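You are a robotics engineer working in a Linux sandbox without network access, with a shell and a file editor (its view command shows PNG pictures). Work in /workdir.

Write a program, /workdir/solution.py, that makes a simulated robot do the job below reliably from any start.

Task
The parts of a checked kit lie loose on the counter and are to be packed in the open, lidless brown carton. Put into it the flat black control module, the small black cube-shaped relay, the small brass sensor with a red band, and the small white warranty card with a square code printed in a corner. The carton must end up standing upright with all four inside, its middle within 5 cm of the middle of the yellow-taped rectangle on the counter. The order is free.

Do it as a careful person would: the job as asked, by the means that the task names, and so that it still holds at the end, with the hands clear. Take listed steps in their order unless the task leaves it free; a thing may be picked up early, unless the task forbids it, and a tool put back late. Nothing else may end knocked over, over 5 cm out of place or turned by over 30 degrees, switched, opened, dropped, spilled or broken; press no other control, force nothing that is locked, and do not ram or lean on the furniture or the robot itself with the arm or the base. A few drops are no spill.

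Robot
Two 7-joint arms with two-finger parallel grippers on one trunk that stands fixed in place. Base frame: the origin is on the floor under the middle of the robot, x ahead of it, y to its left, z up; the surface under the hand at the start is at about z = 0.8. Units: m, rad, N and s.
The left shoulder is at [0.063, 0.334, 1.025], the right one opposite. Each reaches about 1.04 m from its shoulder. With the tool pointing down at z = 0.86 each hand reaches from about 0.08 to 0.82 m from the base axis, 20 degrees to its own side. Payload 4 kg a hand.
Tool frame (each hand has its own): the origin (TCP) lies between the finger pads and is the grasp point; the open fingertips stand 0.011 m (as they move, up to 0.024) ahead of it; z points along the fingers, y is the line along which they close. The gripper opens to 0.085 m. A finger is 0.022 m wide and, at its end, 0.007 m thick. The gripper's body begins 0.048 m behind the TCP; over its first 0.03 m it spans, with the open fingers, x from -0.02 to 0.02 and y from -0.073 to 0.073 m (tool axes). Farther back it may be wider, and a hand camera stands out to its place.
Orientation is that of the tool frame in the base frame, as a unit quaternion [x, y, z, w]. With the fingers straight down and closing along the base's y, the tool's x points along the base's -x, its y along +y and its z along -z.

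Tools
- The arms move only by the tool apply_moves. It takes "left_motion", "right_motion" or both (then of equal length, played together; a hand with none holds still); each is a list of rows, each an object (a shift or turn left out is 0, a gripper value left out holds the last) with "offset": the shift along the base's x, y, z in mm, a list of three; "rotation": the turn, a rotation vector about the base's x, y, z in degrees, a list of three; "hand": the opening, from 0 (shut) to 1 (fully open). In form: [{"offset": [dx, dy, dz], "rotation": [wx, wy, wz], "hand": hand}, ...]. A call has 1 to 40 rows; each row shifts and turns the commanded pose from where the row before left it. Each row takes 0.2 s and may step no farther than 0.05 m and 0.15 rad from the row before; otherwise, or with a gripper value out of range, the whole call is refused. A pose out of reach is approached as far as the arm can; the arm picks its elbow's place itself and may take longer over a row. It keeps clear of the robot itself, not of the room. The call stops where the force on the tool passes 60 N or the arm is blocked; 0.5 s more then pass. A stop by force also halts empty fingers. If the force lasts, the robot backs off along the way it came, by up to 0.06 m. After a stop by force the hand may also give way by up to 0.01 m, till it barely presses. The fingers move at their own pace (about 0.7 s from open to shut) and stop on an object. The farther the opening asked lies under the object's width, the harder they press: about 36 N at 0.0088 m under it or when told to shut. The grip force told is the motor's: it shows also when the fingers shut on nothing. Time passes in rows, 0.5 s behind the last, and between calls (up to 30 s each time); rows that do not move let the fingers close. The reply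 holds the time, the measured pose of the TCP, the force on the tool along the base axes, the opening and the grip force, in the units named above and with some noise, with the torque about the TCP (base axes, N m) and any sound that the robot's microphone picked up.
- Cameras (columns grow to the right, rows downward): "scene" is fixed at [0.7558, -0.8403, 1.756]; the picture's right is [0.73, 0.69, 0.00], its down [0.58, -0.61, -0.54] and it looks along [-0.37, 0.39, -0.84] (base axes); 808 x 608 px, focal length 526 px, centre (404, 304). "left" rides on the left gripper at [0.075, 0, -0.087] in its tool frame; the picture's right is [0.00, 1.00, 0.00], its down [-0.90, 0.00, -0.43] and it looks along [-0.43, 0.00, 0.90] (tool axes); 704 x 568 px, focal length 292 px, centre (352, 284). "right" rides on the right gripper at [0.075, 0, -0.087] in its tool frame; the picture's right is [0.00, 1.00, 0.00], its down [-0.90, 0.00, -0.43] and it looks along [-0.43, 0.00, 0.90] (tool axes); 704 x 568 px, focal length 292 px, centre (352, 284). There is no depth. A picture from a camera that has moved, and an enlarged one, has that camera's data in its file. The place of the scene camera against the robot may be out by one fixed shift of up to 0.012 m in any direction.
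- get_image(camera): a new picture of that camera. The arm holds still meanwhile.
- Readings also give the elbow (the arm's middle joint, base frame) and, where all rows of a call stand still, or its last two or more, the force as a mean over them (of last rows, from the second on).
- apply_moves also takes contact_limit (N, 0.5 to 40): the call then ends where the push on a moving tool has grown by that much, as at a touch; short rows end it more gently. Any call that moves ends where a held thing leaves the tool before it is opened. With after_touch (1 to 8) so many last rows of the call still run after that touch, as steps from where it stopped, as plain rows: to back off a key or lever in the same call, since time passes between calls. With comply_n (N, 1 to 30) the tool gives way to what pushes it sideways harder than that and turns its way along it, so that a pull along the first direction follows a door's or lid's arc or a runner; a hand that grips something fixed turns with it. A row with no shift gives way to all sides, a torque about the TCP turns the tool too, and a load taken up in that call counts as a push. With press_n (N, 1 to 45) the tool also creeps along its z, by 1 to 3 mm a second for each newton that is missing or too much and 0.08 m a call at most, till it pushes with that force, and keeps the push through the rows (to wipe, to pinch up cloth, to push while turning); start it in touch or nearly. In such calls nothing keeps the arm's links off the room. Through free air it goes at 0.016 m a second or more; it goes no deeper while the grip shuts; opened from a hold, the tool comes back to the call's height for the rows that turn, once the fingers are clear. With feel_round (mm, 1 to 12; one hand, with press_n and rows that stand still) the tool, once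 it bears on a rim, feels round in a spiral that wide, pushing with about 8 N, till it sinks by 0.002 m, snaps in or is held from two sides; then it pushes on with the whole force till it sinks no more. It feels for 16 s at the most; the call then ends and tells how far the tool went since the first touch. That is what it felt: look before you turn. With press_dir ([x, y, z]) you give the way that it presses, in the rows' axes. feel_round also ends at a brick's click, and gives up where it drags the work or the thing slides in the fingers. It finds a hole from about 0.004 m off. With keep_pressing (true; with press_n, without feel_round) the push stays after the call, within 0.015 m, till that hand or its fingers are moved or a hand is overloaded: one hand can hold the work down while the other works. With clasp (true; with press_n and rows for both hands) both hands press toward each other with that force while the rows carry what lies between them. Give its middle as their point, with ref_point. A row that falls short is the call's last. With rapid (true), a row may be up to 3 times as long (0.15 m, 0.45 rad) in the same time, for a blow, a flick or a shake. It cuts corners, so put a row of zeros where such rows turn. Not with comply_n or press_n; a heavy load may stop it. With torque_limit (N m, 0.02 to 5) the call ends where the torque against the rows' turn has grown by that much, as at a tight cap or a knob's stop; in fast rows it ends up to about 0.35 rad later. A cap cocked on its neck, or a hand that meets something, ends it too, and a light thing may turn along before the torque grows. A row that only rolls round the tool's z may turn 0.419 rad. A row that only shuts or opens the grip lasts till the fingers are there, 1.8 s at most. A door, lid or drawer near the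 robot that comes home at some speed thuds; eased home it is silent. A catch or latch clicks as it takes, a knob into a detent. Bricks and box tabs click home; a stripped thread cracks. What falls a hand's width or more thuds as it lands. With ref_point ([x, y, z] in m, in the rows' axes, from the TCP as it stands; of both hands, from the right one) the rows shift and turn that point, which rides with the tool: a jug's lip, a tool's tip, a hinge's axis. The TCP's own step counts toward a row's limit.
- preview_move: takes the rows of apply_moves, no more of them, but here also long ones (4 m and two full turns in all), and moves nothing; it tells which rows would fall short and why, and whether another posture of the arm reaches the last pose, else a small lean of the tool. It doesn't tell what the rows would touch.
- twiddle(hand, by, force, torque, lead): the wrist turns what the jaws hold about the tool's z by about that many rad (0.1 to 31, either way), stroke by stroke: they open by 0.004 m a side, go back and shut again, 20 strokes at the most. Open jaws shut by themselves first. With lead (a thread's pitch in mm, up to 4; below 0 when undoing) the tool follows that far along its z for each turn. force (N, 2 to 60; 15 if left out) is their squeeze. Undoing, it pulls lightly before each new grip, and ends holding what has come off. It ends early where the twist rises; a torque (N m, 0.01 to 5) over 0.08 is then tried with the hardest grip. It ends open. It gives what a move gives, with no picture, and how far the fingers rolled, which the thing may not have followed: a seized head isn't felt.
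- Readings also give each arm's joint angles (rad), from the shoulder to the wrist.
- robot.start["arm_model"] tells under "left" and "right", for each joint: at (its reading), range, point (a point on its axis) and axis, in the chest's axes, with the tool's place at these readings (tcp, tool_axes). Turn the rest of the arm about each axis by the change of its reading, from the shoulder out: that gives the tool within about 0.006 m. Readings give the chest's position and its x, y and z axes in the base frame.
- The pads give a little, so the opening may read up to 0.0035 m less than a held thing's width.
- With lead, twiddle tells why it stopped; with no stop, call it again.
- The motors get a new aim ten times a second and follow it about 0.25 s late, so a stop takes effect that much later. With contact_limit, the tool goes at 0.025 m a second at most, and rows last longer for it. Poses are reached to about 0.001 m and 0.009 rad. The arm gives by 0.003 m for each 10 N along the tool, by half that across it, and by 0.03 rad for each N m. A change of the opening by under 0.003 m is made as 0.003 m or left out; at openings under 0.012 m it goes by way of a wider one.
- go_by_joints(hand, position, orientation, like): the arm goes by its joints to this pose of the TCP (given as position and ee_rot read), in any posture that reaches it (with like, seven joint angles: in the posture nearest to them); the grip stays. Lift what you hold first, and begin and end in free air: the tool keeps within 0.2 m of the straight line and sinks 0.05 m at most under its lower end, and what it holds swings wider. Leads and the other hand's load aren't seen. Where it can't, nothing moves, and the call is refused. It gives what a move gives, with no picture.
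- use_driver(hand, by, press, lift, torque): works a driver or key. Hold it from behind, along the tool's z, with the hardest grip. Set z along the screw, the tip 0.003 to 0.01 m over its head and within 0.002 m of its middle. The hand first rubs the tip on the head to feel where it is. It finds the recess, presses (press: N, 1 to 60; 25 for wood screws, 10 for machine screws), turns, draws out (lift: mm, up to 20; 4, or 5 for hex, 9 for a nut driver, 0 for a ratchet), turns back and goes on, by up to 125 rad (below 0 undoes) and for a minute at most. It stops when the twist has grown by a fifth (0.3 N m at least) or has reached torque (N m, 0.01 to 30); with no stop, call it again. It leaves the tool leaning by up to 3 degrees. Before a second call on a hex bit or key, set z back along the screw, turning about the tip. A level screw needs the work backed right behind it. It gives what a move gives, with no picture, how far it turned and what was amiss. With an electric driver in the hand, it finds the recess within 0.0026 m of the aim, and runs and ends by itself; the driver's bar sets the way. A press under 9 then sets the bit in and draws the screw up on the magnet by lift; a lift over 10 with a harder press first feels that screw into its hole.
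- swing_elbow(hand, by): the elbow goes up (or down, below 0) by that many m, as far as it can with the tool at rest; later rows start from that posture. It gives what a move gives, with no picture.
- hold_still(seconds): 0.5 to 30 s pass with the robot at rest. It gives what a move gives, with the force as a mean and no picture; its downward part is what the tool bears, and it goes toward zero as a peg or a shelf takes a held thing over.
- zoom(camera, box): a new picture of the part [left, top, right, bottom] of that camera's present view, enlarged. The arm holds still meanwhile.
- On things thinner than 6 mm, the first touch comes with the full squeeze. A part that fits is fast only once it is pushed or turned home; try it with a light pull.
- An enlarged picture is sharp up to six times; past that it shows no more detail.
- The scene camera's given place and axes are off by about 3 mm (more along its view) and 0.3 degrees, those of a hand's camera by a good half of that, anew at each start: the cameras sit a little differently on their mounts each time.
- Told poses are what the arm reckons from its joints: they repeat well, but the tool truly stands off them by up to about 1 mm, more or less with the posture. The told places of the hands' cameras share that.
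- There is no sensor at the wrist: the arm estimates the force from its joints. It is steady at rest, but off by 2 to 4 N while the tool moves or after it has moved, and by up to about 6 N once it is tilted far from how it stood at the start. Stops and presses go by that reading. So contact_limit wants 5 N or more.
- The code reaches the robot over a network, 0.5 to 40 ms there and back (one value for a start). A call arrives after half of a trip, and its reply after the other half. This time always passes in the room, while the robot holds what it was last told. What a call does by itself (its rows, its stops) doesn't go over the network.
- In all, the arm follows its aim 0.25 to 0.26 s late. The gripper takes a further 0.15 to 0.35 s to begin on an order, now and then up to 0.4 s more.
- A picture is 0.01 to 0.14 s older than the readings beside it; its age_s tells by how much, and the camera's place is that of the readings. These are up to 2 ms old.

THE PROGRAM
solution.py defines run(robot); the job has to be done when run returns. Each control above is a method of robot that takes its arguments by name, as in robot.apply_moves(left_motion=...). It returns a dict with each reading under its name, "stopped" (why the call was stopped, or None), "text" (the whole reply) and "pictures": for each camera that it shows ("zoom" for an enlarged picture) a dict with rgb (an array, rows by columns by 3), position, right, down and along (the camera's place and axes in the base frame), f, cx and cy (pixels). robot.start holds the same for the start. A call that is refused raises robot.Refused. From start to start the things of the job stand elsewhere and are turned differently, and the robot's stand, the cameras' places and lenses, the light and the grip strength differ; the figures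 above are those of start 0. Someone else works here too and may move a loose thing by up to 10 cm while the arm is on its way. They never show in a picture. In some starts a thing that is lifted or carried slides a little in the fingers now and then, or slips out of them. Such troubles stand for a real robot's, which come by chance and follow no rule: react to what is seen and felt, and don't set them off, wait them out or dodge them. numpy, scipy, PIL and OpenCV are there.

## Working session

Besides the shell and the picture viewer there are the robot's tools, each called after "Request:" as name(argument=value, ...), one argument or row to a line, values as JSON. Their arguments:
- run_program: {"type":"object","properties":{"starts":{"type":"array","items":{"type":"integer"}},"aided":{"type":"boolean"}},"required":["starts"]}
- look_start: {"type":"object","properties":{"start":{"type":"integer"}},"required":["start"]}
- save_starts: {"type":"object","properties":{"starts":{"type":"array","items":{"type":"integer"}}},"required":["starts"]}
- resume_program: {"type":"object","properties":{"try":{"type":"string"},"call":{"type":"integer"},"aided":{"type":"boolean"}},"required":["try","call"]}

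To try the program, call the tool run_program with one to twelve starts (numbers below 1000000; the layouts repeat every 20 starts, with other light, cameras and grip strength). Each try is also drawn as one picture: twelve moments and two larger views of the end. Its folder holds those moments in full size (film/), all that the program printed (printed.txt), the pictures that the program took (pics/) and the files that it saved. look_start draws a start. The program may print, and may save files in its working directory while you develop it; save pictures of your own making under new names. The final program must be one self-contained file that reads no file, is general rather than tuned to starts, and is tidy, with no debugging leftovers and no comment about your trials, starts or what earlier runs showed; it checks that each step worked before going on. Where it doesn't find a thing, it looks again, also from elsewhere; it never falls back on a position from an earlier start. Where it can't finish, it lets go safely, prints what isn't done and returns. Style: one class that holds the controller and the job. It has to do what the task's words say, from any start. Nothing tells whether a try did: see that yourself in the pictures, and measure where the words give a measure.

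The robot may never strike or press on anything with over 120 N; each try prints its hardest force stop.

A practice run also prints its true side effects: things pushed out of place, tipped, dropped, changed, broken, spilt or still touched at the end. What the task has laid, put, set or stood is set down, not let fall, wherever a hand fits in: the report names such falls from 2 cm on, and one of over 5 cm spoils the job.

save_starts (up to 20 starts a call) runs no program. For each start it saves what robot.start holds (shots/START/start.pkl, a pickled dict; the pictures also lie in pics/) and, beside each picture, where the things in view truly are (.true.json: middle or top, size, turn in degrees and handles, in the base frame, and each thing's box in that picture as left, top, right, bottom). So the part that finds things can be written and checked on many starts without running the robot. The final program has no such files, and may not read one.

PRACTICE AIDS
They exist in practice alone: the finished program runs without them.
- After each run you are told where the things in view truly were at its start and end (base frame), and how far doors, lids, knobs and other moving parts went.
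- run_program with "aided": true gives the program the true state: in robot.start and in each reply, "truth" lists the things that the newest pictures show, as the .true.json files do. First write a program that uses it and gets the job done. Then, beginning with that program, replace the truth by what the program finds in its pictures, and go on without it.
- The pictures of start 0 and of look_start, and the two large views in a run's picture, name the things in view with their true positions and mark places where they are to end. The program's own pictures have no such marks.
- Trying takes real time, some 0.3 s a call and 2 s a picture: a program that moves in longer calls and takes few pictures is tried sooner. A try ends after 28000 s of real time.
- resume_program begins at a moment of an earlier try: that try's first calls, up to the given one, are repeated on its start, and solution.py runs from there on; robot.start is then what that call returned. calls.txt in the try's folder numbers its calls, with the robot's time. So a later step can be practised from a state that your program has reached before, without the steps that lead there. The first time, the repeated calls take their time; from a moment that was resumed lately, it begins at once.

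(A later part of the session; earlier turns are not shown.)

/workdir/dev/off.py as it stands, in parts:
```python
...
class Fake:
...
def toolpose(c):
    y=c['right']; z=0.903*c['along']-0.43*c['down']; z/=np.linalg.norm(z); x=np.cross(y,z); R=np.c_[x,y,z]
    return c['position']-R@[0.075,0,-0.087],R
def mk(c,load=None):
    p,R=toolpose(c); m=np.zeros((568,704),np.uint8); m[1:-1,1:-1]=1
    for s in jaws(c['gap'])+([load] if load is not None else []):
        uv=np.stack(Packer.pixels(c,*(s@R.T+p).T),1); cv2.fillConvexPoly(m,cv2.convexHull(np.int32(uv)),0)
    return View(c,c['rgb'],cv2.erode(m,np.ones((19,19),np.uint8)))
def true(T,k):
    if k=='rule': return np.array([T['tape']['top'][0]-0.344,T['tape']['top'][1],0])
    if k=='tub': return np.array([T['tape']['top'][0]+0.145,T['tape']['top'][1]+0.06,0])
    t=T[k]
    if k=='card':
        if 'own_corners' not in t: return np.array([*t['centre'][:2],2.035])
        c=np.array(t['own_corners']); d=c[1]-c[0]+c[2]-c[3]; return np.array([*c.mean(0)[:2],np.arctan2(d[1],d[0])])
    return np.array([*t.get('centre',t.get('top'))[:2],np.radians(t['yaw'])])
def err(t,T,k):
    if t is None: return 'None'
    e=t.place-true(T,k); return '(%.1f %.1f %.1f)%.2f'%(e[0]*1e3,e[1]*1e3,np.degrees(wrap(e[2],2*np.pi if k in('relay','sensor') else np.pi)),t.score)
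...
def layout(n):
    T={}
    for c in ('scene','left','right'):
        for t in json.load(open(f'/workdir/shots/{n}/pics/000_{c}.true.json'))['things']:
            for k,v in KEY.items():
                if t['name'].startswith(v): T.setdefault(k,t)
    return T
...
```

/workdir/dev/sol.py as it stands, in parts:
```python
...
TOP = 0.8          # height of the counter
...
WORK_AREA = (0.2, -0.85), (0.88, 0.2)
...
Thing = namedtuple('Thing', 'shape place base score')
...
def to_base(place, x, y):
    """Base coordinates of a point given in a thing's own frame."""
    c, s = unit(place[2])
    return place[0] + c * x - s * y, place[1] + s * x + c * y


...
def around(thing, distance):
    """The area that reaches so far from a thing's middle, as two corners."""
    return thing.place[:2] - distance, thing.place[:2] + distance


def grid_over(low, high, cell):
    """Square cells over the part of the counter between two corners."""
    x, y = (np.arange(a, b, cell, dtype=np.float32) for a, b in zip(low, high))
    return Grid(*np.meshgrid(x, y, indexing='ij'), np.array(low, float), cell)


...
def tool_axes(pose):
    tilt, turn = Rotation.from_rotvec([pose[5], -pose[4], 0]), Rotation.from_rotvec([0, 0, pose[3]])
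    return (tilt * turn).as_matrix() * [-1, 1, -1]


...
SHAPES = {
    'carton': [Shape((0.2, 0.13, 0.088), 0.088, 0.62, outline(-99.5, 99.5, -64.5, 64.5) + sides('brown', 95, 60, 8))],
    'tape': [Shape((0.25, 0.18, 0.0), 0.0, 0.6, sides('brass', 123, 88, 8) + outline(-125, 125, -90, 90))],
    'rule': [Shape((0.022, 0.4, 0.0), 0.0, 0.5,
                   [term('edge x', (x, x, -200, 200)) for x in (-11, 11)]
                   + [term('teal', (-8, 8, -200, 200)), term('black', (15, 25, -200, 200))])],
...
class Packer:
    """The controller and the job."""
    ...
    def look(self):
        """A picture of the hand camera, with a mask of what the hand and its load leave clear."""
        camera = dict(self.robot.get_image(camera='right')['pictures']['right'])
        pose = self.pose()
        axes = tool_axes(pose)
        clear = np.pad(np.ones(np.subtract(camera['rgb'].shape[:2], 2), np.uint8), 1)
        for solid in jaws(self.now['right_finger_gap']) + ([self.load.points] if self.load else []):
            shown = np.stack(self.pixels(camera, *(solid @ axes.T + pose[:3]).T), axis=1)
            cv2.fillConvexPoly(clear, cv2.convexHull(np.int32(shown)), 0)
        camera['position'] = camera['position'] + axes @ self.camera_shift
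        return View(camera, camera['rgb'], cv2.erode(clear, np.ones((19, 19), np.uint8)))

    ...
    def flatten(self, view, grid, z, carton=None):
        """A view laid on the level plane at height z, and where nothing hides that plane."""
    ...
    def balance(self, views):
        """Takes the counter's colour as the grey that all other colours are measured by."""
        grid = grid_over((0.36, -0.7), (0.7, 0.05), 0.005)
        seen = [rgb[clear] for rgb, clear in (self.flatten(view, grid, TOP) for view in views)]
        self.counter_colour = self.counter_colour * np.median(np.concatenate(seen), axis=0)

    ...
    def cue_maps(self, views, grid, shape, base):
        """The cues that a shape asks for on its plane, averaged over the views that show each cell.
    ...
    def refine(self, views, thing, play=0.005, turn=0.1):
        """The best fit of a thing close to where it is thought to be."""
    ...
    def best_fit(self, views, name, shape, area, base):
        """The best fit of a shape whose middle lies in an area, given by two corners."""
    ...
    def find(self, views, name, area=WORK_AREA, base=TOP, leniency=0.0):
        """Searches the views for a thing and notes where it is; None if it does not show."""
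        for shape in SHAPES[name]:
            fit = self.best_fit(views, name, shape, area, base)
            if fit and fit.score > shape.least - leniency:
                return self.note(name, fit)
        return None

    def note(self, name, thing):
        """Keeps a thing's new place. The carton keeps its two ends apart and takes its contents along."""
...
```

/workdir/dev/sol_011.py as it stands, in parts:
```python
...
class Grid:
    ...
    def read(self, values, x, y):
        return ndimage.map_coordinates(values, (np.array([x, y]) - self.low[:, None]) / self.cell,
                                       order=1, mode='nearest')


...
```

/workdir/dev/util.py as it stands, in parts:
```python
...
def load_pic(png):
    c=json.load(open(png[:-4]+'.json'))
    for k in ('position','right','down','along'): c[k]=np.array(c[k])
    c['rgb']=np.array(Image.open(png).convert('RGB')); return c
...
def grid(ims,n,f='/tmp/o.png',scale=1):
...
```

View /workdir/runs/013_start215/film.png

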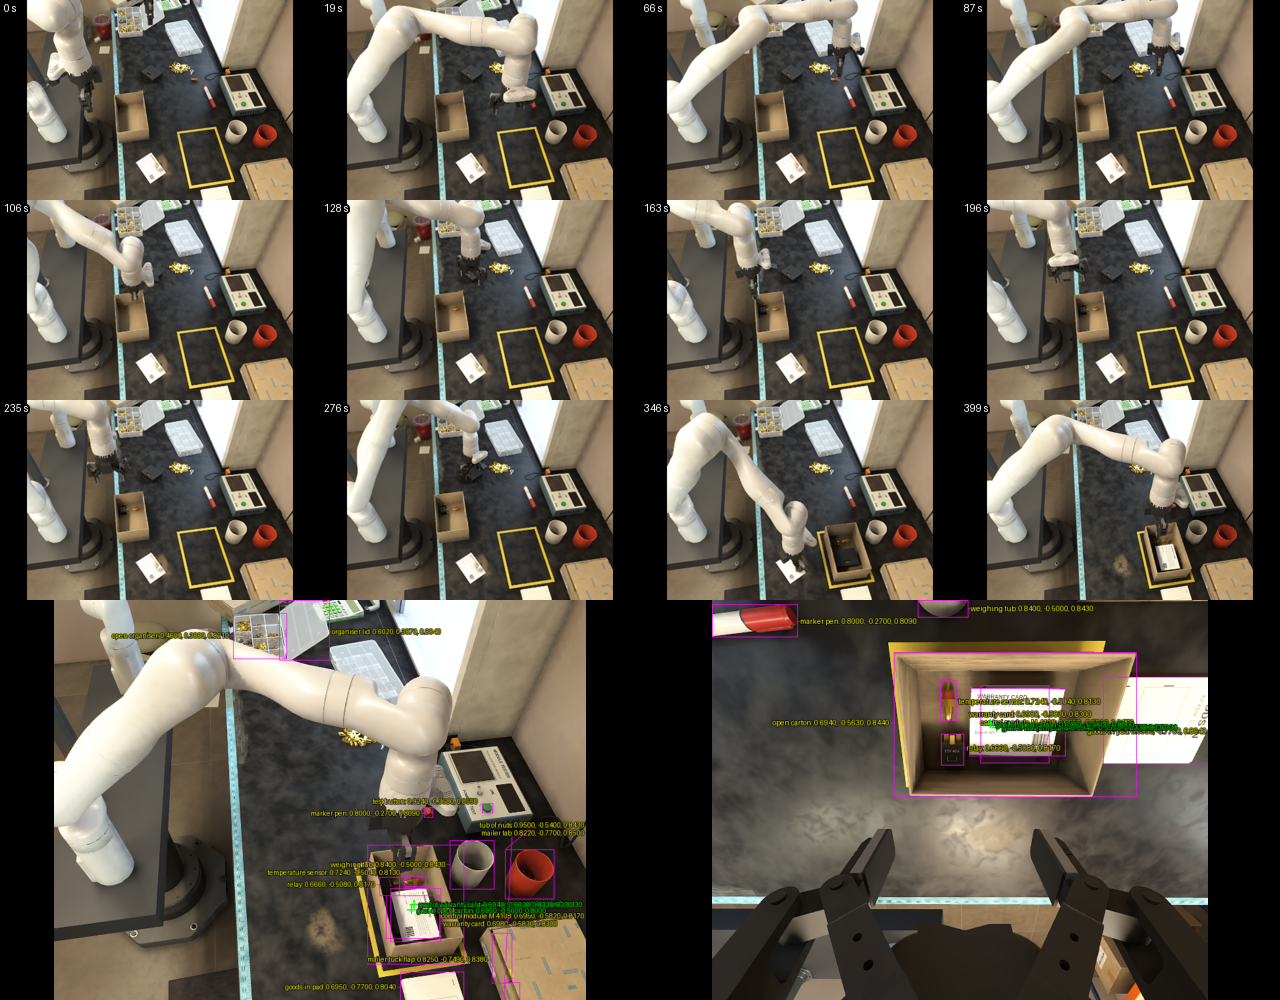

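```bash
cd /workdir; cat dev/off.py; cat dev/util.py; cat dev/off4.py; ls runs/013_start215/pics | tr '\n' ' ' | cut -c1-900; cat runs/013_start215/pics/006_right.json; ls runs; nproc
```

```text
import sys,time; sys.path.insert(0,'/workdir')
exec(open('/workdir/dev/util.py').read())
sys.path.insert(0,"/workdir/dev"); from sol import *
np.set_printoptions(precision=3,suppress=True,linewidth=200)
class Fake:
    Refused=RuntimeError
    def __init__(s,n=0): s.start=pickle.load(open(f'/workdir/shots/{n%20}/start.pkl','rb'))
def toolpose(c):
    y=c['right']; z=0.903*c['along']-0.43*c['down']; z/=np.linalg.norm(z); x=np.cross(y,z); R=np.c_[x,y,z]
    return c['position']-R@[0.075,0,-0.087],R
def mk(c,load=None):
    p,R=toolpose(c); m=np.zeros((568,704),np.uint8); m[1:-1,1:-1]=1
    for s in jaws(c['gap'])+([load] if load is not None else []):
        uv=np.stack(Packer.pixels(c,*(s@R.T+p).T),1); cv2.fillConvexPoly(m,cv2.convexHull(np.int32(uv)),0)
    return View(c,c['rgb'],cv2.erode(m,np.ones((19,19),np.uint8)))
def true(T,k):
    if k=='rule': return np.array([T['tape']['top'][0]-0.344,T['tape']['top'][1],0])
    if k=='tub': return np.array([T['tape']['top'][0]+0.145,T['tape']['top'][1]+0.06,0])
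    t=T[k]
    if k=='card':
        if 'own_corners' not in t: return np.array([*t['centre'][:2],2.035])
        c=np.array(t['own_corners']); d=c[1]-c[0]+c[2]-c[3]; return np.array([*c.mean(0)[:2],np.arctan2(d[1],d[0])])
    return np.array([*t.get('centre',t.get('top'))[:2],np.radians(t['yaw'])])
def err(t,T,k):
    if t is None: return 'None'
    e=t.place-true(T,k); return '(%.1f %.1f %.1f)%.2f'%(e[0]*1e3,e[1]*1e3,np.degrees(wrap(e[2],2*np.pi if k in('relay','sensor') else np.pi)),t.score)
KEY = {'module': 'control module', 'relay': 'relay', 'sensor': 'temperature sensor', 'card': 'warranty card','carton': 'open carton', 'tape': 'packing area'}
def layout(n):
    T={}
    for c in ('scene','left','right'):
        for t in json.load(open(f'/workdir/shots/{n}/pics/000_{c}.true.json'))['things']:
            for k,v in KEY.items():
                if t['name'].startswith(v): T.setdefault(k,t)
    return T
def seed(p,T):
    for k in SHAPES: p.note(k,Thing(SHAPES[k][0],true(T,k),TOP,1))
def run_views(d):
    log=json.load(open(d+'/log.json')); fs=sorted(f for f in glob.glob(d+'/pics/*.png') if '/000_' not in f); out=[]
    for l,f in zip(log,fs):
        c=load_pic(f); c.update(l); c['file']=f; c['position']=c['position']+tool_axes(l['pose'])@np.array(l['shift']); out.append(c)
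    return out
def mkv(c):
    ld=None
    if c.get('load'):
        ld={'module':loft((-6,-44,44,-35,35),(20,-44,44,-35,35)),'relay':loft((-6,-20,20,-14,14),(22,-20,20,-14,14)),'sensor':loft((4,-24,24,-11,11),(22,-24,24,-11,11)),'card':loft((0,-52,52,-1,1),(74,-52,52,-1,1))}.get(c['load'])
    return mk(c,ld)
import numpy as np, cv2, json, glob, pickle
from PIL import Image
def load_pic(png):
    c=json.load(open(png[:-4]+'.json'))
    for k in ('position','right','down','along'): c[k]=np.array(c[k])
    c['rgb']=np.array(Image.open(png).convert('RGB')); return c
def project(c,P):
    d=np.asarray(P)-c['position']; z=d@c['along']
    return np.stack([c['cx']+c['f']*(d@c['right'])/z,c['cy']+c['f']*(d@c['down'])/z],-1)
def save(a,f='/tmp/o.png'): Image.fromarray(np.clip(a,0,255).astype(np.uint8)).save(f)
def load_run(d):
    log=json.load(open(d+'/log.json')); fs=sorted(f for f in glob.glob(d+'/pics/*.png') if '/000_' not in f)
    out=[]
    for l,f in zip(log,fs):
        c=load_pic(f); c.update(tag=l['tag'],gap=l['gap'],truth=l.get('truth'),file=f); out.append(c)
    return out
def grid(ims,n,f='/tmp/o.png',scale=1):
    h=max(i.shape[0] for i in ims); w=max(i.shape[1] for i in ims)
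    W=np.zeros(((len(ims)+n-1)//n*h,n*w,3),np.uint8)
    for k,i in enumerate(ims):
        if i.ndim==2: i=np.dstack([i]*3)
        W[k//n*h:k//n*h+i.shape[0],k%n*w:k%n*w+i.shape[1]]=np.clip(i,0,255)
    if scale!=1: W=cv2.resize(W,None,fx=scale,fy=scale,interpolation=cv2.INTER_AREA if scale<1 else cv2.INTER_CUBIC)
    save(W,f)
exec(open('/workdir/dev/off.py').read())
res={}
for d in sorted(glob.glob(sys.argv[1])):
    try: R=run_views(d)
    except Exception: continue
    n=0
    for i,c in enumerate(R):
        p=Packer(Fake()); p.counter_colour=np.float32(c['colour'])
        if c['tag'].endswith('inspect') and R[i-1]['tag'].endswith('inspect'):
            seed(p,c['truth']); ca=p.things['carton']; g=grid_over(ca.place[:2]-0.12,ca.place[:2]+0.12,0.002)
            inn=c['truth']['card']['centre'][2]>0.803
            n+=inn
            if n>1: break
            W=[]
            for v in (mkv(c),mkv(R[i-1])):
                rgb,cl=p.flatten(v,g,TOP+0.04,ca); rgb=cv2.blur(rgb,(3,3)); W.append(rgb[cl&(outside(ca,g.x,g.y)<-0.004)])
            for k1 in (1.06,1.1,1.14,1.2):
              for k2 in (0.7,0.8,0.9,1.0):
                a=[]
                for w in W:
                    br=p.colour_cue('brown',w)>0.8; pale=w[:,2]/w[:,0]
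                    a.append(np.sum((pale>k1*np.median(pale[br]))&(w[:,0]>k2*np.median(w[br,0])))*4e-6/0.007875)
                res.setdefault((k1,k2),[[],[]])[int(inn)].append(np.mean(a))
for k,(a,b) in res.items(): print(k,'no',np.sort(a)[-4:].round(2),'yes',np.sort(b)[:8].round(2))
000_left.json 000_left.png 000_right.json 000_right.png 000_scene.json 000_scene.png 006_right.json 006_right.png 009_right.json 009_right.png 011_right.json 011_right.png 013_right.json 013_right.png 016_right.json 016_right.png 018_right.json 018_right.png 020_right.json 020_right.png 023_right.json 023_right.png 025_right.json 025_right.png 027_right.json 027_right.png 030_right.json 030_right.png 033_right.json 033_right.png 036_right.json 036_right.png 038_right.json 038_right.png 040_right.json 040_right.png 044_right.json 044_right.png 048_right.json 048_right.png 050_right.json 050_right.png 053_right.json 053_right.png 055_right.json 055_right.png 057_right.json 057_right.png 061_right.json 061_right.png 068_right.json 068_right.png 079_right.json 079_right.png 081_right.json 081_right.png 084_right.json 084_right.png 086_right.json 086_right.png 088_right.json 088_right.png 092
{"position": [0.358, -0.3946, 1.1475], "right": [-1.0, -0.0023, -0.0017], "down": [-0.0028, 0.904, 0.4276], "along": [0.0006, 0.4276, -0.9039], "f": 291.5, "cx": 352.0, "cy": 284.0, "age_s": 0.022}002_start0
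003_start0
004_start0
005_start1
005_start10
005_start16
005_start19
005_start2
005_start5
005_start8
006_start100
006_start101
006_start110
006_start119
007_start102
007_start103
007_start104
007_start105
007_start106
007_start107
007_start108
007_start109
007_start115
007_start116
007_start117
007_start118
008_start106
008_start115
009_start102
009_start105
009_start106
009_start111
009_start112
009_start113
009_start114
009_start115
009_start117
009_start118
010_start123
010_start124
010_start126
010_start128
011_start123
011_start130
011_start133
011_start134
012_start200
012_start201
012_start202
012_start203
012_start204
012_start205
012_start206
012_start207
012_start208
012_start209
013_start210
013_start211
013_start212
013_start213
013_start214
013_start215
013_start216
013_start217
013_start218
013_start219
2
```

```bash
cd /workdir; cat > dev/off5.py <<'EOF'
exec(open('/workdir/dev/off.py').read())
def views_of(d):
    fs=sorted(f for f in glob.glob(d+'/pics/*.png') if '/000_' not in f)
    calls=[int(l.split()[0]) for l in open(d+'/calls.txt') if 'get_image' in l]
    out={}
    for k,f in zip(calls,fs):
        c=load_pic(f); c['gap']=0.085; c['file']=f; out[k]=c
    return out
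def setup(d,n,cls=Packer):
    C=views_of(d); ks=sorted(C); p=cls(Fake(n)); V=[mk(C[k]) for k in ks[:10]]
    p.balance(V)
    for name in ('carton','tape'): p.find(V,name)
    tape=p.things['tape']
    fits=[p.refine([mk(C[k])],tape,play=0.018,turn=0.02) for k in ks[10:12]]
    shift=np.r_[(fits[1].place-fits[0].place)[:2]/2,0]; cs=shift@tool_axes([0,0,0,0.5*np.pi,0,0])
    for c in C.values(): c['position']=c['position']+toolpose(c)[1]@cs
    for name,t in p.things.items(): p.things[name]=t._replace(place=t.place+shift)
    return p,C,ks
def terms(p,V,t):
    shape=t.shape; g=grid_over(*around(t,0.08),0.0005); m=p.cue_maps(V,g,shape,t.base); yaw=t.place[2]
    across=np.cos(2*yaw)*m['cos']+np.sin(2*yaw)*m['sin']; out=[]
    for cue,pts in shape.terms:
        val={'edge x':across,'edge y':-across}[cue] if cue.startswith('edge') else m[cue]
        x,y=to_base(t.place,*pts.T); out.append(val[np.rint((x-g.low[0])/g.cell).astype(int),np.rint((y-g.low[1])/g.cell).astype(int)].mean())
    return np.array(out)
EOF
cat > /tmp/a.py <<'EOF'
exec(open('/workdir/dev/off5.py').read())
d='/workdir/runs/013_start215'
p,C,ks=setup(d,215)
T=layout(15); print(true(T,'module'), p.counter_colour)
sets={'s0':ks[:10],'s1':[k for k in ks if 93<=k<=111],'s2':[k for k in ks if 113<=k<=134],'s3':[k for k in ks if 141<=k<=162],'near':[164,166,168],'conf':[171]}
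for n,kk in sets.items():
    V=[mk(C[k]) for k in kk]
    f=p.best_fit(V,'module',SHAPES['module'][0],WORK_AREA,TOP)
    t=p.refine(V,Thing(SHAPES['module'][0],true(T,'module'),TOP,0))
    print(n,len(kk),'best',err(f,T,'module'),'true',err(t,T,'module'),terms(p,V,t))
V=[mk(C[k]) for k in ks[:10]]
t=Thing(SHAPES['module'][0],true(T,'module'),TOP,0); g=grid_over(*around(t,0.09),0.0006)
ims=[]
for v in V+[mk(C[k]) for k in (164,166,168,171)]:
    rgb,cl=p.flatten(v,g,TOP+0.026)
    if cl.mean()>0.3: ims.append(rgb*cl[...,None]*100)
grid(ims,4)
EOF
python3 /tmp/a.py
```

```text
[ 0.54  -0.08   2.199] [79. 76. 70.]
s0 10 best (1.5 -1.0 0.5)0.51 true (1.5 -1.0 1.1)0.50 [0.487 0.341 0.468 0.417 0.97 ]
s1 10 best (-0.9 1.7 0.9)0.58 true (-0.9 1.5 0.0)0.58 [0.715 0.402 0.444 0.372 0.984]
s2 10 best (1.6 -0.8 0.5)0.47 true (1.1 -1.4 1.2)0.46 [0.46  0.363 0.262 0.428 0.968]
s3 10 best (-0.7 1.8 0.8)0.65 true (-0.8 1.7 0.8)0.65 [0.836 0.431 0.512 0.655 0.98 ]
near 3 best (1.5 1.8 0.5)0.74 true (1.4 1.7 -0.0)0.73 [0.688 0.68  0.678 0.777 0.959]
conf 1 best (4.4 -1.9 0.5)0.71 true (4.3 -2.0 0.5)0.71 [0.729 0.768 0.369 0.914 0.972]
```

View /tmp/o.png

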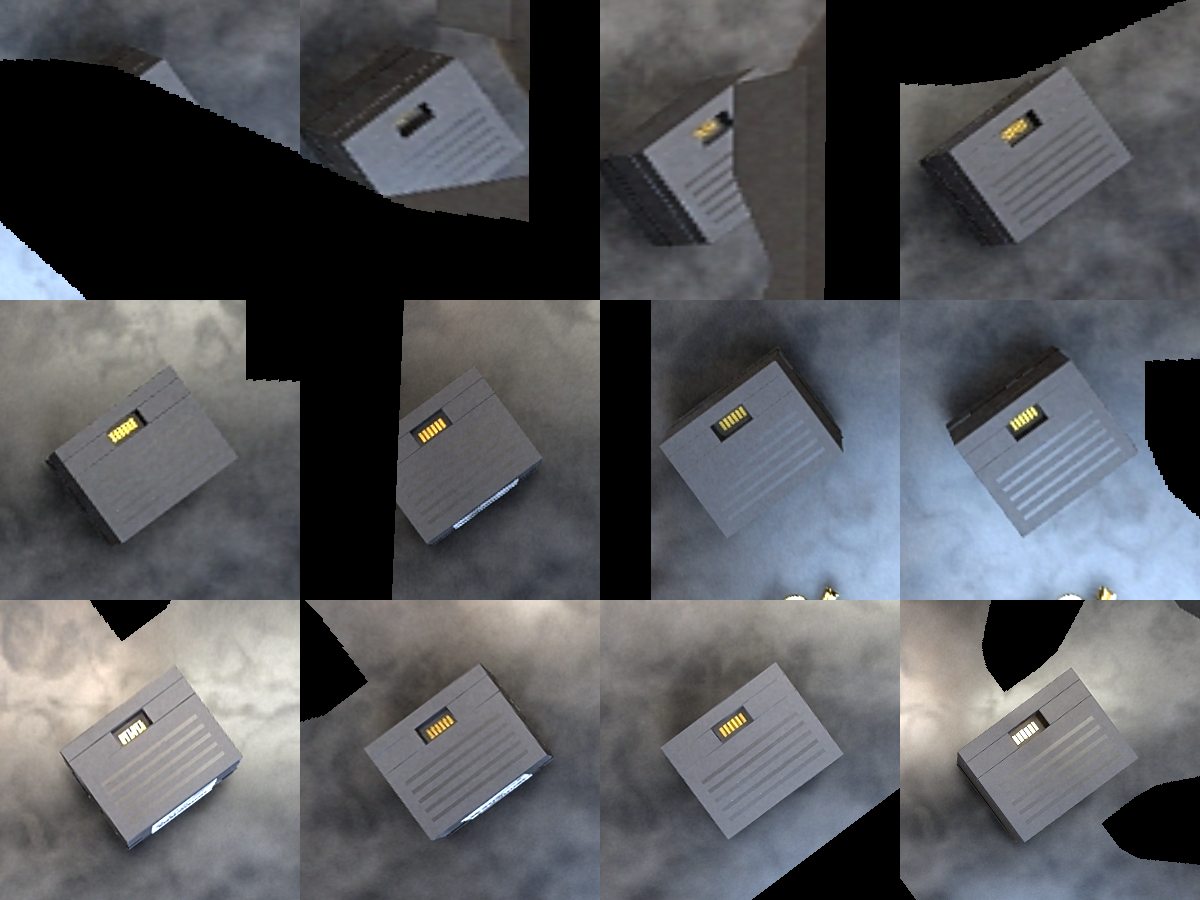

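```bash
cd /workdir; cat > /tmp/b.py <<'EOF'
exec(open('/workdir/dev/off5.py').read())
cv2.setNumThreads(1)
class P(Packer):
    avoid=None
    def match(self,maps,grid,shape,allowed,yaws):
        if self.avoid is not None and grid.cell>0.0012: allowed=allowed&(np.hypot(grid.x-self.avoid[0],grid.y-self.avoid[1])>self.avoid[2])
        return Packer.match(maps,grid,shape,allowed,yaws)
for n in map(int,sys.argv[1:]):
    d=glob.glob(f'/workdir/runs/01[23]_start{n}')[0]
    p,C,ks=setup(d,n,P); T=layout(n%20); V=[mk(C[k]) for k in ks[:10]]
    s=f'{n} carton {p.things["carton"].score:.2f} tape {p.things["tape"].score:.2f}'
    x,y,_=p.things['tape'].place
    s+=' rule %.2f'%p.best_fit(V,'rule',SHAPES['rule'][0],((0.1,y-0.003),(x,y+0.003)),TOP).score
    for name in ('module','relay','sensor','card','tub'):
        if name not in T and name!='tub': s+=f' | {name} ?'; continue
        tr=true(T,name); p.avoid=None
        t=p.best_fit(V,name,SHAPES[name][0],(tr[:2]-0.02,tr[:2]+0.02),TOP)
        p.avoid=(*tr[:2],0.05)
        f=p.best_fit(V,name,SHAPES[name][0],WORK_AREA,TOP)
        s+=' | %s %.2f/%.2f'%(name,t.score if t else 0,f.score if f else 0)
        if f and f.score>0.42: s+='@(%.2f,%.2f)'%tuple(f.place[:2]-[x,y])
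    print(s,flush=True)
EOF
(python3 /tmp/b.py $(seq 200 209) > /tmp/b1.txt 2>&1 &); timeout 560 python3 /tmp/b.py $(seq 210 219) > /tmp/b2.txt 2>&1; sleep 10; cat /tmp/b1.txt /tmp/b2.txt
```

```text
200 carton 0.92 tape 0.98 rule 0.93 | module 0.81/0.44@(0.26,0.33) | relay 0.76/0.44@(-0.36,0.28) | sensor 0.77/0.52@(0.24,0.41) | card 0.87/0.59@(0.00,-0.22) | tub 0.90/0.59@(0.21,0.20)
201 carton 0.83 tape 0.94 rule 0.93 | module 0.74/0.46@(-0.39,0.13) | relay 0.79/0.48@(0.22,0.42) | sensor 0.60/0.46@(-0.18,0.40) | card 0.87/0.56@(0.00,-0.25) | tub 0.89/0.61@(-0.00,-0.22)
202 carton 0.86 tape 0.91 rule 0.91 | module 0.81/0.45@(0.26,0.33) | relay 0.79/0.43@(0.21,0.41) | sensor 0.73/0.49@(0.26,0.41) | card 0.91/0.57@(0.27,0.24) | tub 0.88/0.60@(0.21,0.20)
203 carton 0.90 tape 0.99 rule 0.91 | module 0.85/0.41 | relay 0.78/0.32 | sensor 0.77/0.51@(0.17,-0.19) | card 0.87/0.59@(0.00,-0.22) | tub 0.89/0.55@(-0.02,-0.18)
204 carton 0.79 tape 0.86 rule 0.88 | module 0.64/0.42 | relay 0.65/0.44@(0.22,0.41) | sensor 0.67/0.48@(-0.17,0.29) | card 0.76/0.57@(0.00,-0.22) | tub 0.87/0.63@(-0.00,-0.21)
205 carton 0.83 tape 0.94 rule 0.91 | module 0.64/0.39 | relay 0.74/0.46@(0.06,-0.10) | sensor 0.79/0.50@(0.17,-0.19) | card 0.83/0.62@(0.00,-0.22) | tub 0.88/0.64@(-0.02,-0.21)
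206 carton 0.90 tape 0.97 rule 0.85 | module 0.76/0.43@(0.26,0.33) | relay 0.75/0.49@(0.27,0.41) | sensor 0.73/0.52@(0.25,0.41) | card 0.97/0.57@(0.27,0.24) | tub 0.89/0.61@(0.21,0.20)
207 carton 0.91 tape 0.98 rule 0.99 | module 0.84/0.50@(0.26,0.33) | relay 0.78/0.45@(0.19,-0.10) | sensor 0.78/0.57@(0.26,0.41) | card 0.97/0.56@(0.27,0.24) | tub 0.90/0.61@(0.21,0.20)
208 carton 0.85 tape 0.99 rule 0.94 | module 0.82/0.43@(0.12,0.06) | relay 0.73/0.32 | sensor 0.73/0.49@(-0.27,0.28) | card 0.96/0.60@(0.00,-0.25) | tub 0.89/0.66@(-0.02,-0.22)
209 carton 0.85 tape 0.92 rule 0.96 | module 0.66/0.60@(0.26,0.32) | relay 0.62/0.49@(0.22,0.40) | sensor 0.74/0.51@(0.15,-0.19) | card 0.76/0.48@(0.27,0.23) | tub 0.87/0.61@(-0.22,0.81)
210 carton 0.90 tape 0.92 rule 0.82 | module 0.85/0.40 | relay 0.80/0.45@(0.20,-0.10) | sensor 0.76/0.54@(0.25,0.41) | card 0.95/0.55@(0.26,0.24) | tub 0.88/0.60@(0.21,0.20)
211 carton 0.92 tape 0.97 rule 0.83 | module 0.85/0.43@(0.13,0.06) | relay 0.83/0.45@(0.22,0.41) | sensor 0.80/0.47@(-0.34,0.36) | card 0.81/0.57@(0.00,-0.22) | tub 0.90/0.64@(0.20,0.20)
212 carton 0.93 tape 0.99 rule 0.74 | module 0.80/0.40 | relay 0.78/0.37 | sensor 0.73/0.48@(-0.35,0.23) | card 0.93/0.50@(-0.39,0.21) | tub 0.90/0.67@(0.20,0.20)
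213 carton 0.91 tape 0.97 rule 0.88 | module 0.87/0.52@(0.26,0.33) | relay 0.80/0.43@(0.27,0.41) | sensor 0.64/0.56@(0.26,0.41) | card 0.83/0.52@(0.27,0.24) | tub 0.89/0.56@(0.21,0.20)
214 carton 0.89 tape 0.99 rule 0.89 | module 0.74/0.45@(-0.38,0.42) | relay 0.68/0.57@(0.22,0.40) | sensor 0.84/0.43@(-0.16,0.21) | card 0.96/0.48@(0.00,-0.15) | tub 0.87/0.64@(-0.01,-0.16)
215 carton 0.78 tape 0.91 rule 0.68 | module 0.51/0.42 | relay 0.59/0.33 | sensor 0.73/0.55@(0.17,-0.18) | card 0.77/0.59@(0.00,-0.25) | tub 0.77/0.55@(0.19,0.20)
216 carton 0.90 tape 0.92 rule 0.77 | module 0.67/0.52@(0.26,0.33) | relay 0.78/0.54@(0.27,0.41) | sensor 0.70/0.52@(0.25,0.44) | card 0.74/0.44@(0.27,0.24) | tub 0.91/0.59@(0.21,0.20)
217 carton 0.93 tape 0.97 rule 0.97 | module 0.83/0.59@(0.26,0.32) | relay 0.85/0.44@(0.27,0.41) | sensor 0.69/0.54@(0.26,0.40) | card 0.88/0.54@(0.27,0.24) | tub 0.89/0.55@(0.26,0.20)
218 carton 0.84 tape 0.88 rule 0.67 | module 0.73/0.43@(0.13,0.06) | relay 0.72/0.44@(0.22,0.41) | sensor 0.64/0.48@(-0.17,0.22) | card 0.75/0.52@(-0.40,0.21) | tub 0.90/0.63@(0.21,0.20)
219 carton 0.88 tape 0.99 rule 0.93 | module 0.87/0.42 | relay 0.79/0.55@(0.06,-0.10) | sensor 0.71/0.48@(-0.22,0.37) | card 0.90/0.45@(-0.39,0.04) | tub 0.89/0.60@(-0.02,-0.16)
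```

```bash
cd /workdir; cat > /tmp/c.py <<'EOF'
exec(open('/workdir/dev/off5.py').read())
cv2.setNumThreads(1)
for n in map(int,sys.argv[1:]):
    d=glob.glob(f'/workdir/runs/01[23]_start{n}')[0]
    C=views_of(d); ks=sorted(C); p=Packer(Fake(n)); V=[mk(C[k]) for k in ks[:10]]; T=layout(n%20)
    p.balance(V)
    p.note('carton',Thing(SHAPES['carton'][0],true(T,'carton'),TOP,1))
    tape=p.refine(V,Thing(SHAPES['tape'][0],true(T,'tape'),TOP,1),play=0.01)
    W=[[mk(C[k])] for k in ks[10:12]]
    t0=time.time()
    rises=np.linspace(-0.012,0.012,13)
    pairs=[[p.refine(v,tape._replace(base=TOP+r),play=0.018,turn=0.02) for v in W] for r in rises]
    sc=np.array([sum(f.score for f in fs)/2 for fs in pairs]); t1=time.time()-t0
    w=np.maximum(sc-0.97*sc.max(),0); rise=np.average(rises,weights=w)
    s=f'{n} t{t1:.1f} rise {rise*1e3:.1f} '+' '.join('%.0f'%(100*x) for x in sc)
    for r in (0,rise):
        fits=[p.refine(v,tape._replace(base=TOP+r),play=0.018,turn=0.02) for v in W]
        shift=np.r_[(fits[1].place-fits[0].place)[:2]/2,-r]
        V2=[v._replace(camera=dict(v.camera,position=v.camera['position']+shift)) for v in V]
        s+='\n     '+str((shift*1e3).round(1))
        for name in ('module','relay','sensor','card','carton','tape'):
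            if name in T: s+=' '+name[:3]+err(p.refine(V2,Thing(SHAPES[name][0],true(T,name),TOP,1),play=0.008),T,name)
    print(s,flush=True)
EOF
(python3 /tmp/c.py $(seq 200 209) > /tmp/b1.txt 2>&1 &); timeout 560 python3 /tmp/c.py $(seq 210 219) > /tmp/b2.txt 2>&1; sleep 8; cat /tmp/b1.txt /tmp/b2.txt
```

```text
200 t1.2 rise -0.4 77 77 78 91 95 99 99 97 94 85 63 58 50
     [ 3.1 -0.3  0. ] mod(1.1 -0.7 0.0)0.81 rel(1.9 -0.2 1.4)0.76 sen(0.6 -1.3 0.1)0.76 car(0.1 -0.8 0.0)0.87 car(0.6 -0.9 0.2)0.92 tap(-0.4 -0.5 0.0)0.97
     [ 3.1 -0.3  0.4] mod(0.9 -0.6 0.0)0.83 rel(1.6 -0.3 0.6)0.77 sen(1.2 -1.2 0.0)0.76 car(-0.0 -0.9 0.0)0.87 car(0.4 -0.9 0.2)0.93 tap(-0.4 -0.7 0.0)0.98
201 t1.1 rise 4.2 79 80 77 71 71 83 94 99 99 99 97 91 73
     [0.5 0.6 0. ] mod(-0.8 0.3 0.0)0.74 rel(-1.1 0.2 0.1)0.79 sen(-2.8 -0.7 4.1)0.59 car(-0.8 0.3 -0.1)0.87 car(-0.8 1.5 -0.5)0.83 tap(-0.9 -0.3 -0.0)0.94
     [ 1.   1.  -4.2] mod(-0.2 -0.7 -0.0)0.88 rel(-1.6 -0.7 0.3)0.76 sen(-0.6 -0.4 3.2)0.64 car(-0.3 0.0 0.0)0.96 car(-0.3 0.9 -0.4)0.85 tap(-0.9 0.2 0.0)0.99
202 t1.0 rise 2.9 76 74 69 68 74 87 91 92 91 90 88 79 66
     [ 1.4 -0.5  0. ] mod(-0.0 -0.3 0.0)0.81 rel(0.1 0.5 -0.8)0.79 sen(1.8 -0.6 -1.4)0.75 car(-0.2 -0.3 0.0)0.91 car(-0.5 1.7 0.1)0.85 tap(0.1 0.0 -0.0)0.91
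     [ 1.9 -0.3 -2.9] mod(1.3 -0.6 0.3)0.74 rel(0.3 -0.2 -0.0)0.72 sen(1.4 -1.1 -3.7)0.75 car(1.0 -0.2 0.0)0.92 car(-0.6 0.7 0.2)0.85 tap(-0.0 -0.0 -0.0)0.91
203 t1.2 rise 1.6 76 74 71 70 78 86 90 90 89 87 83 74 63
     [ 2.6 -0.5  0. ] mod(-0.6 -0.0 0.0)0.85 rel(-0.3 0.2 0.0)0.78 sen(-1.2 1.1 -1.8)0.77 car(-0.6 0.2 0.0)0.87 car(0.6 0.3 -0.5)0.90 tap(-0.3 0.1 0.0)0.99
     [ 2.9 -0.4 -1.6] mod(0.1 -0.3 -0.0)0.85 rel(-0.1 -0.2 1.2)0.72 sen(-1.4 0.6 -2.5)0.79 car(-0.1 0.3 0.0)0.88 car(0.8 -0.4 -0.5)0.89 tap(-0.7 0.2 0.0)0.99
204 t0.9 rise 7.1 71 76 79 78 74 70 74 87 97 99 99 97 93
     [ 1.6 -1.7  0. ] mod(-1.5 -1.5 -0.0)0.65 rel(-1.0 -1.8 0.3)0.66 sen(-2.0 -3.4 -0.2)0.68 car(-2.1 -2.6 -0.4)0.76 car(0.2 -1.8 -0.0)0.79 tap(-1.1 -3.1 0.0)0.87
     [ 2.8  1.9 -7.1] mod(0.1 -0.1 0.3)0.83 rel(-0.7 -0.1 -0.1)0.73 sen(-1.7 -0.5 0.7)0.81 car(-0.7 -0.0 0.0)0.97 car(-0.3 -0.1 0.1)0.89 tap(-1.4 -0.3 0.0)0.99
205 t1.0 rise 4.7 73 75 75 73 71 76 83 87 89 88 86 84 77
     [-0.9 -2.1  0. ] mod(-0.6 -0.6 -0.0)0.65 rel(0.2 -0.2 -0.2)0.73 sen(2.6 0.8 0.4)0.79 car(-1.0 -1.6 -0.4)0.83 car(0.1 0.5 0.1)0.84 tap(0.7 -0.5 0.0)0.94
     [-0.1 -1.5 -4.7] mod(-0.7 -1.3 -0.0)0.71 rel(-0.8 -0.8 0.7)0.75 sen(1.6 0.8 0.0)0.83 car(0.4 -0.9 0.0)0.95 car(0.3 -0.6 0.0)0.91 tap(-0.3 -0.4 0.0)0.99
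206 t1.0 rise 4.2 81 81 78 72 76 88 97 99 99 99 97 93 81
     [0.5 0.4 0. ] mod(-0.7 0.2 0.0)0.75 rel(-1.2 -0.4 0.7)0.76 sen(-1.2 -0.0 -0.0)0.74 car(-1.0 -0.4 0.0)0.97 car(-0.1 1.9 -0.3)0.91 tap(-0.5 -0.2 0.0)0.97
     [ 1.2  0.8 -4.2] mod(0.2 -0.2 0.0)0.68 rel(0.2 -0.5 0.1)0.60 sen(-0.4 0.2 -0.4)0.80 car(0.7 0.0 0.0)0.97 car(0.3 0.8 -0.0)0.93 tap(-0.5 0.5 0.0)0.98
207 t1.0 rise 2.4 80 79 76 79 88 93 99 99 99 97 94 80 68
     [ 0.5 -1.7  0. ] mod(-0.5 0.0 -0.0)0.84 rel(0.3 -0.6 1.0)0.78 sen(-0.7 -1.4 -0.6)0.79 car(-0.4 0.2 0.0)0.97 car(-0.7 0.3 -0.5)0.90 tap(-0.4 0.1 0.0)0.98
     [ 1.  -1.4 -2.4] mod(0.5 -0.2 0.0)0.80 rel(0.2 -0.4 1.1)0.71 sen(-0.2 -0.8 0.2)0.79 car(0.6 0.4 0.0)0.98 car(0.3 -0.0 -0.4)0.92 tap(-0.3 0.3 0.0)0.99
208 t1.0 rise 0.7 76 74 71 75 86 95 96 96 94 92 83 69 63
     [1.9 0.7 0. ] mod(0.8 -1.0 0.0)0.82 rel(0.7 -0.4 -0.2)0.72 sen(0.3 0.2 -1.4)0.73 car(0.0 -0.0 0.0)0.96 car(1.8 -2.3 -0.2)0.85 tap(-0.3 -0.4 0.0)0.99
     [ 1.8  0.6 -0.7] mod(0.7 -1.2 0.0)0.81 rel(0.7 -0.5 -0.3)0.68 sen(-0.0 -0.0 -1.4)0.74 car(0.0 -0.1 0.0)0.96 car(1.8 -2.4 -0.2)0.84 tap(-0.5 -0.4 0.0)0.99
209 t1.0 rise 4.8 76 79 79 78 75 80 92 98 99 99 98 94 83
     [ 0.4 -0.9  0. ] mod(-1.3 0.7 -0.0)0.67 rel(-0.3 1.5 -1.1)0.62 sen(0.1 2.8 -0.1)0.74 car(-0.3 1.2 0.0)0.75 car(-0.9 1.9 0.1)0.86 tap(-0.2 0.9 0.0)0.92
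     [ 1.  -0.7 -4.8] mod(-0.6 0.4 -0.0)0.91 rel(-1.0 0.9 0.3)0.71 sen(-0.6 2.4 -0.3)0.77 car(0.3 0.6 0.0)0.85 car(-0.2 1.1 0.5)0.94 tap(-0.2 1.0 0.0)0.99
210 t1.2 rise -0.2 76 71 68 77 87 93 93 92 90 83 63 55 51
     [-0.4 -2.4  0. ] mod(1.2 0.6 0.0)0.85 rel(1.0 0.7 0.9)0.80 sen(1.9 0.4 0.9)0.77 car(1.1 0.6 0.0)0.95 car(0.4 0.7 -0.3)0.90 tap(0.6 0.6 0.0)0.91
     [-0.4 -2.5  0.2] mod(1.1 0.6 0.0)0.86 rel(0.7 0.7 1.4)0.82 sen(1.8 0.5 0.9)0.76 car(0.9 0.6 0.0)0.95 car(0.2 1.0 -0.4)0.90 tap(0.6 0.6 0.0)0.92
211 t0.9 rise 0.9 77 76 70 71 82 89 92 91 89 86 78 66 58
     [0.5 2.9 0. ] mod(-0.3 -0.2 -0.0)0.85 rel(-0.3 -1.3 1.0)0.83 sen(-0.3 -1.9 -0.9)0.80 car(-0.7 0.1 0.0)0.82 car(-0.3 0.2 0.3)0.92 tap(-0.5 -0.4 0.0)0.97
     [ 0.7  2.9 -0.9] mod(-0.2 -0.3 -0.0)0.83 rel(-0.3 -1.4 0.8)0.80 sen(-0.2 -2.0 -0.4)0.80 car(-0.4 0.1 0.0)0.83 car(0.1 0.2 0.4)0.92 tap(-0.4 -0.4 0.0)0.97
212 t1.2 rise 2.2 80 77 69 73 83 96 99 99 99 97 91 76 65
     [ 0.4 -1.   0. ] mod(0.7 -0.5 -0.0)0.80 rel(0.6 -0.5 0.6)0.78 sen(1.8 -0.4 0.2)0.73 car(0.2 -0.7 0.0)0.93 car(-0.1 0.9 -0.0)0.92 tap(0.0 -0.7 0.0)0.99
     [ 0.7 -0.8 -2.2] mod(0.6 -1.1 0.0)0.64 rel(1.1 -0.6 1.8)0.64 sen(1.6 -0.5 -0.2)0.75 car(0.9 -0.6 0.0)0.92 car(0.4 0.5 -0.0)0.89 tap(-0.4 -0.4 0.0)0.98
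213 t1.0 rise 3.3 78 77 73 67 69 87 96 99 99 97 93 81 62
     [1.7 1.3 0. ] mod(-0.3 0.8 0.8)0.87 rel(0.1 -0.5 -1.1)0.80 sen(-1.8 0.7 2.6)0.64 car(-0.2 0.7 0.0)0.83 car(-0.1 0.6 -0.3)0.91 tap(-0.2 0.5 0.0)0.96
     [ 2.2  1.6 -3.3] mod(0.5 0.2 1.1)0.89 rel(-0.1 -0.8 -1.4)0.70 sen(-0.8 0.5 1.5)0.71 car(0.8 0.6 0.0)0.89 car(0.9 0.1 -0.3)0.90 tap(-0.1 0.5 0.0)0.99
214 t1.0 rise -0.3 71 69 69 79 85 87 87 86 84 80 68 62 55
     [ 0.3 -0.4  0. ] mod(1.0 -0.8 -0.0)0.74 rel(0.8 -0.9 0.6)0.69 sen(0.9 -0.4 0.3)0.84 car(2.0 -0.4 0.0)0.96 car(0.1 -0.5 0.3)0.88 tap(1.2 -0.6 0.0)0.99
     [ 0.3 -0.5  0.3] mod(1.0 -0.9 -0.0)0.76 rel(0.8 -1.0 0.4)0.70 sen(1.0 -0.6 0.2)0.84 car(1.9 -0.5 0.0)0.96 car(0.2 -0.7 0.2)0.88 tap(1.4 -0.7 0.0)0.99
215 t1.0 rise -2.7 67 70 79 93 98 98 95 93 84 63 55 51 46
     [ 4.  -2.4  0. ] mod(1.6 -1.0 1.1)0.50 rel(0.8 -1.6 0.9)0.59 sen(0.7 -1.2 1.0)0.73 car(1.5 -1.3 0.1)0.76 car(0.5 -1.5 0.0)0.79 tap(-0.6 -1.5 0.0)0.91
     [ 3.5 -2.3  2.7] mod(1.1 -0.7 -0.0)0.72 rel(0.7 -0.6 -0.1)0.71 sen(1.0 -0.4 1.2)0.76 car(0.7 -1.5 -0.1)0.88 car(0.5 -1.5 0.0)0.86 tap(0.6 -1.3 0.0)0.97
216 t1.0 rise 4.5 77 79 77 71 64 70 86 98 99 99 97 93 76
     [-0.5  2.2  0. ] mod(-1.1 -0.7 0.9)0.67 rel(-0.4 -0.2 0.6)0.79 sen(-0.3 1.2 -1.7)0.70 car(-0.6 -0.5 -0.0)0.74 car(0.1 -0.1 0.4)0.90 tap(-0.6 -0.8 0.0)0.92
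     [ 0.   2.5 -4.5] mod(0.4 -1.1 0.0)0.77 rel(-0.4 -0.8 0.6)0.78 sen(-0.1 0.3 -0.2)0.82 car(0.4 -1.1 0.0)0.84 car(0.5 -1.4 0.2)0.92 tap(-0.4 -0.6 -0.0)0.99
217 t1.0 rise 1.9 78 76 69 73 85 93 98 98 97 95 88 73 63
     [-1.4 -1.5  0. ] mod(0.4 -1.1 -0.1)0.83 rel(0.2 -1.0 -1.0)0.86 sen(0.3 -0.8 -4.5)0.69 car(0.6 -1.7 0.0)0.88 car(0.4 -0.1 -0.3)0.93 tap(0.6 -1.2 -0.0)0.97
     [-1.1 -1.1 -1.9] mod(0.7 -1.1 -0.7)0.73 rel(0.4 -1.2 -0.7)0.77 sen(0.3 -1.2 -2.9)0.70 car(1.5 -1.4 0.0)0.87 car(0.7 -0.9 0.0)0.91 tap(0.6 -1.0 -0.0)0.97
218 t1.1 rise 5.9 73 78 80 76 71 65 72 92 98 98 97 95 90
     [1.3 1.2 0. ] mod(-0.0 0.5 0.0)0.73 rel(0.3 -0.1 -1.0)0.72 sen(-2.7 -3.2 -2.0)0.65 car(-1.2 0.1 -0.3)0.75 car(-1.0 1.4 0.1)0.85 tap(-0.3 -0.3 -0.0)0.87
     [ 2.2  1.  -5.9] mod(1.0 -0.8 0.0)0.82 rel(-0.1 -1.4 -0.1)0.81 sen(-0.1 -2.0 0.1)0.83 car(0.4 -0.7 0.0)0.90 car(0.3 -0.1 0.0)0.93 tap(-0.3 -0.8 -0.0)0.99
219 t1.2 rise 2.6 73 71 69 68 75 81 85 85 85 84 81 74 61
     [ 1.6 -1.9  0. ] mod(-0.6 -2.3 0.0)0.87 rel(-1.4 -2.3 -1.4)0.80 sen(1.7 -1.7 -3.2)0.77 car(-1.3 -2.4 0.0)0.91 car(-0.4 -2.3 0.4)0.87 tap(-0.8 -2.3 -0.0)0.99
     [ 2.  -0.7 -2.6] mod(-0.4 -1.5 0.0)0.81 rel(-0.8 -1.5 -0.2)0.70 sen(0.8 -0.6 -0.5)0.79 car(-0.7 -1.3 0.0)0.91 car(0.0 -2.1 0.4)0.88 tap(-1.2 -1.3 0.0)0.98
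```

```bash
cd /workdir; cat > /tmp/d.py <<'EOF'
exec(open('/workdir/dev/off5.py').read())
cv2.setNumThreads(1)
for n in (200,210,211,207,212):
    d=glob.glob(f'/workdir/runs/01[23]_start{n}')[0]
    C=views_of(d); ks=sorted(C); p=Packer(Fake(n)); V=[mk(C[k]) for k in ks[:10]]; T=layout(n%20)
    p.balance(V); p.note('carton',Thing(SHAPES['carton'][0],true(T,'carton'),TOP,1))
    tr=true(T,'tape'); print(n,T['tape'].get('size'))
    for k in ks[10:12]:
        g=grid_over(tr[:2]-0.15,tr[:2]+0.15,0.00025); rgb,cl=p.flatten(mk(C[k]),g,TOP,p.things['carton'])
        b=rgb[...,0]-rgb[...,2]; out=[]
        for prof in (np.median(b[:,400:800],axis=1),np.median(b[400:800],axis=0)):
            e=[]
            for sl in (slice(0,600),slice(600,1200)):
                q=prof[sl]; i=np.flatnonzero(q>q.max()/2); e+=[(i[0]+sl.start-600.5)/4,(i[-1]+sl.start-599.5)/4]
            out.append(np.array(e))
        print('  ',out)
EOF
python3 /tmp/d.py
```

```text
200 [0.25, 0.18]
   [array([-93.625, -83.125,  75.875,  86.125]), array([-125.125, -115.125,  113.125,  124.125])]
   [array([-87.625, -76.875,  81.875,  92.375]), array([-125.875, -115.125,  113.125,  123.375])]
210 [0.25, 0.18]
   [array([-89.125, -78.375,  80.375,  91.125]), array([-122.375, -111.625,  116.875,  127.375])]
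   [array([-90.125, -79.125,  79.375,  90.125]), array([-127.625, -116.375,  112.125,  122.375])]
211 [0.25, 0.18]
   [array([-91.875, -80.375,  78.625,  89.625]), array([-128.375, -118.125,  111.875,  122.625])]
   [array([-90.625, -79.375,  79.875,  90.875]), array([-122.875, -111.125,  118.125,  128.625])]
207 [0.25, 0.18]
   [array([-91.625, -80.625,  78.875,  90.125]), array([-123.625, -112.875,  117.125,  128.375])]
   [array([-90.375, -79.625,  80.125,  91.375]), array([-127.375, -115.875,  113.875,  124.625])]
212 [0.25, 0.18]
   [array([-91.375, -79.625,  78.625,  90.125]), array([-125.125, -114.125,  113.875,  126.125])]
   [array([-90.875, -79.375,  79.375,  90.875]), array([-127.875, -116.125,  112.875,  123.875])]
```

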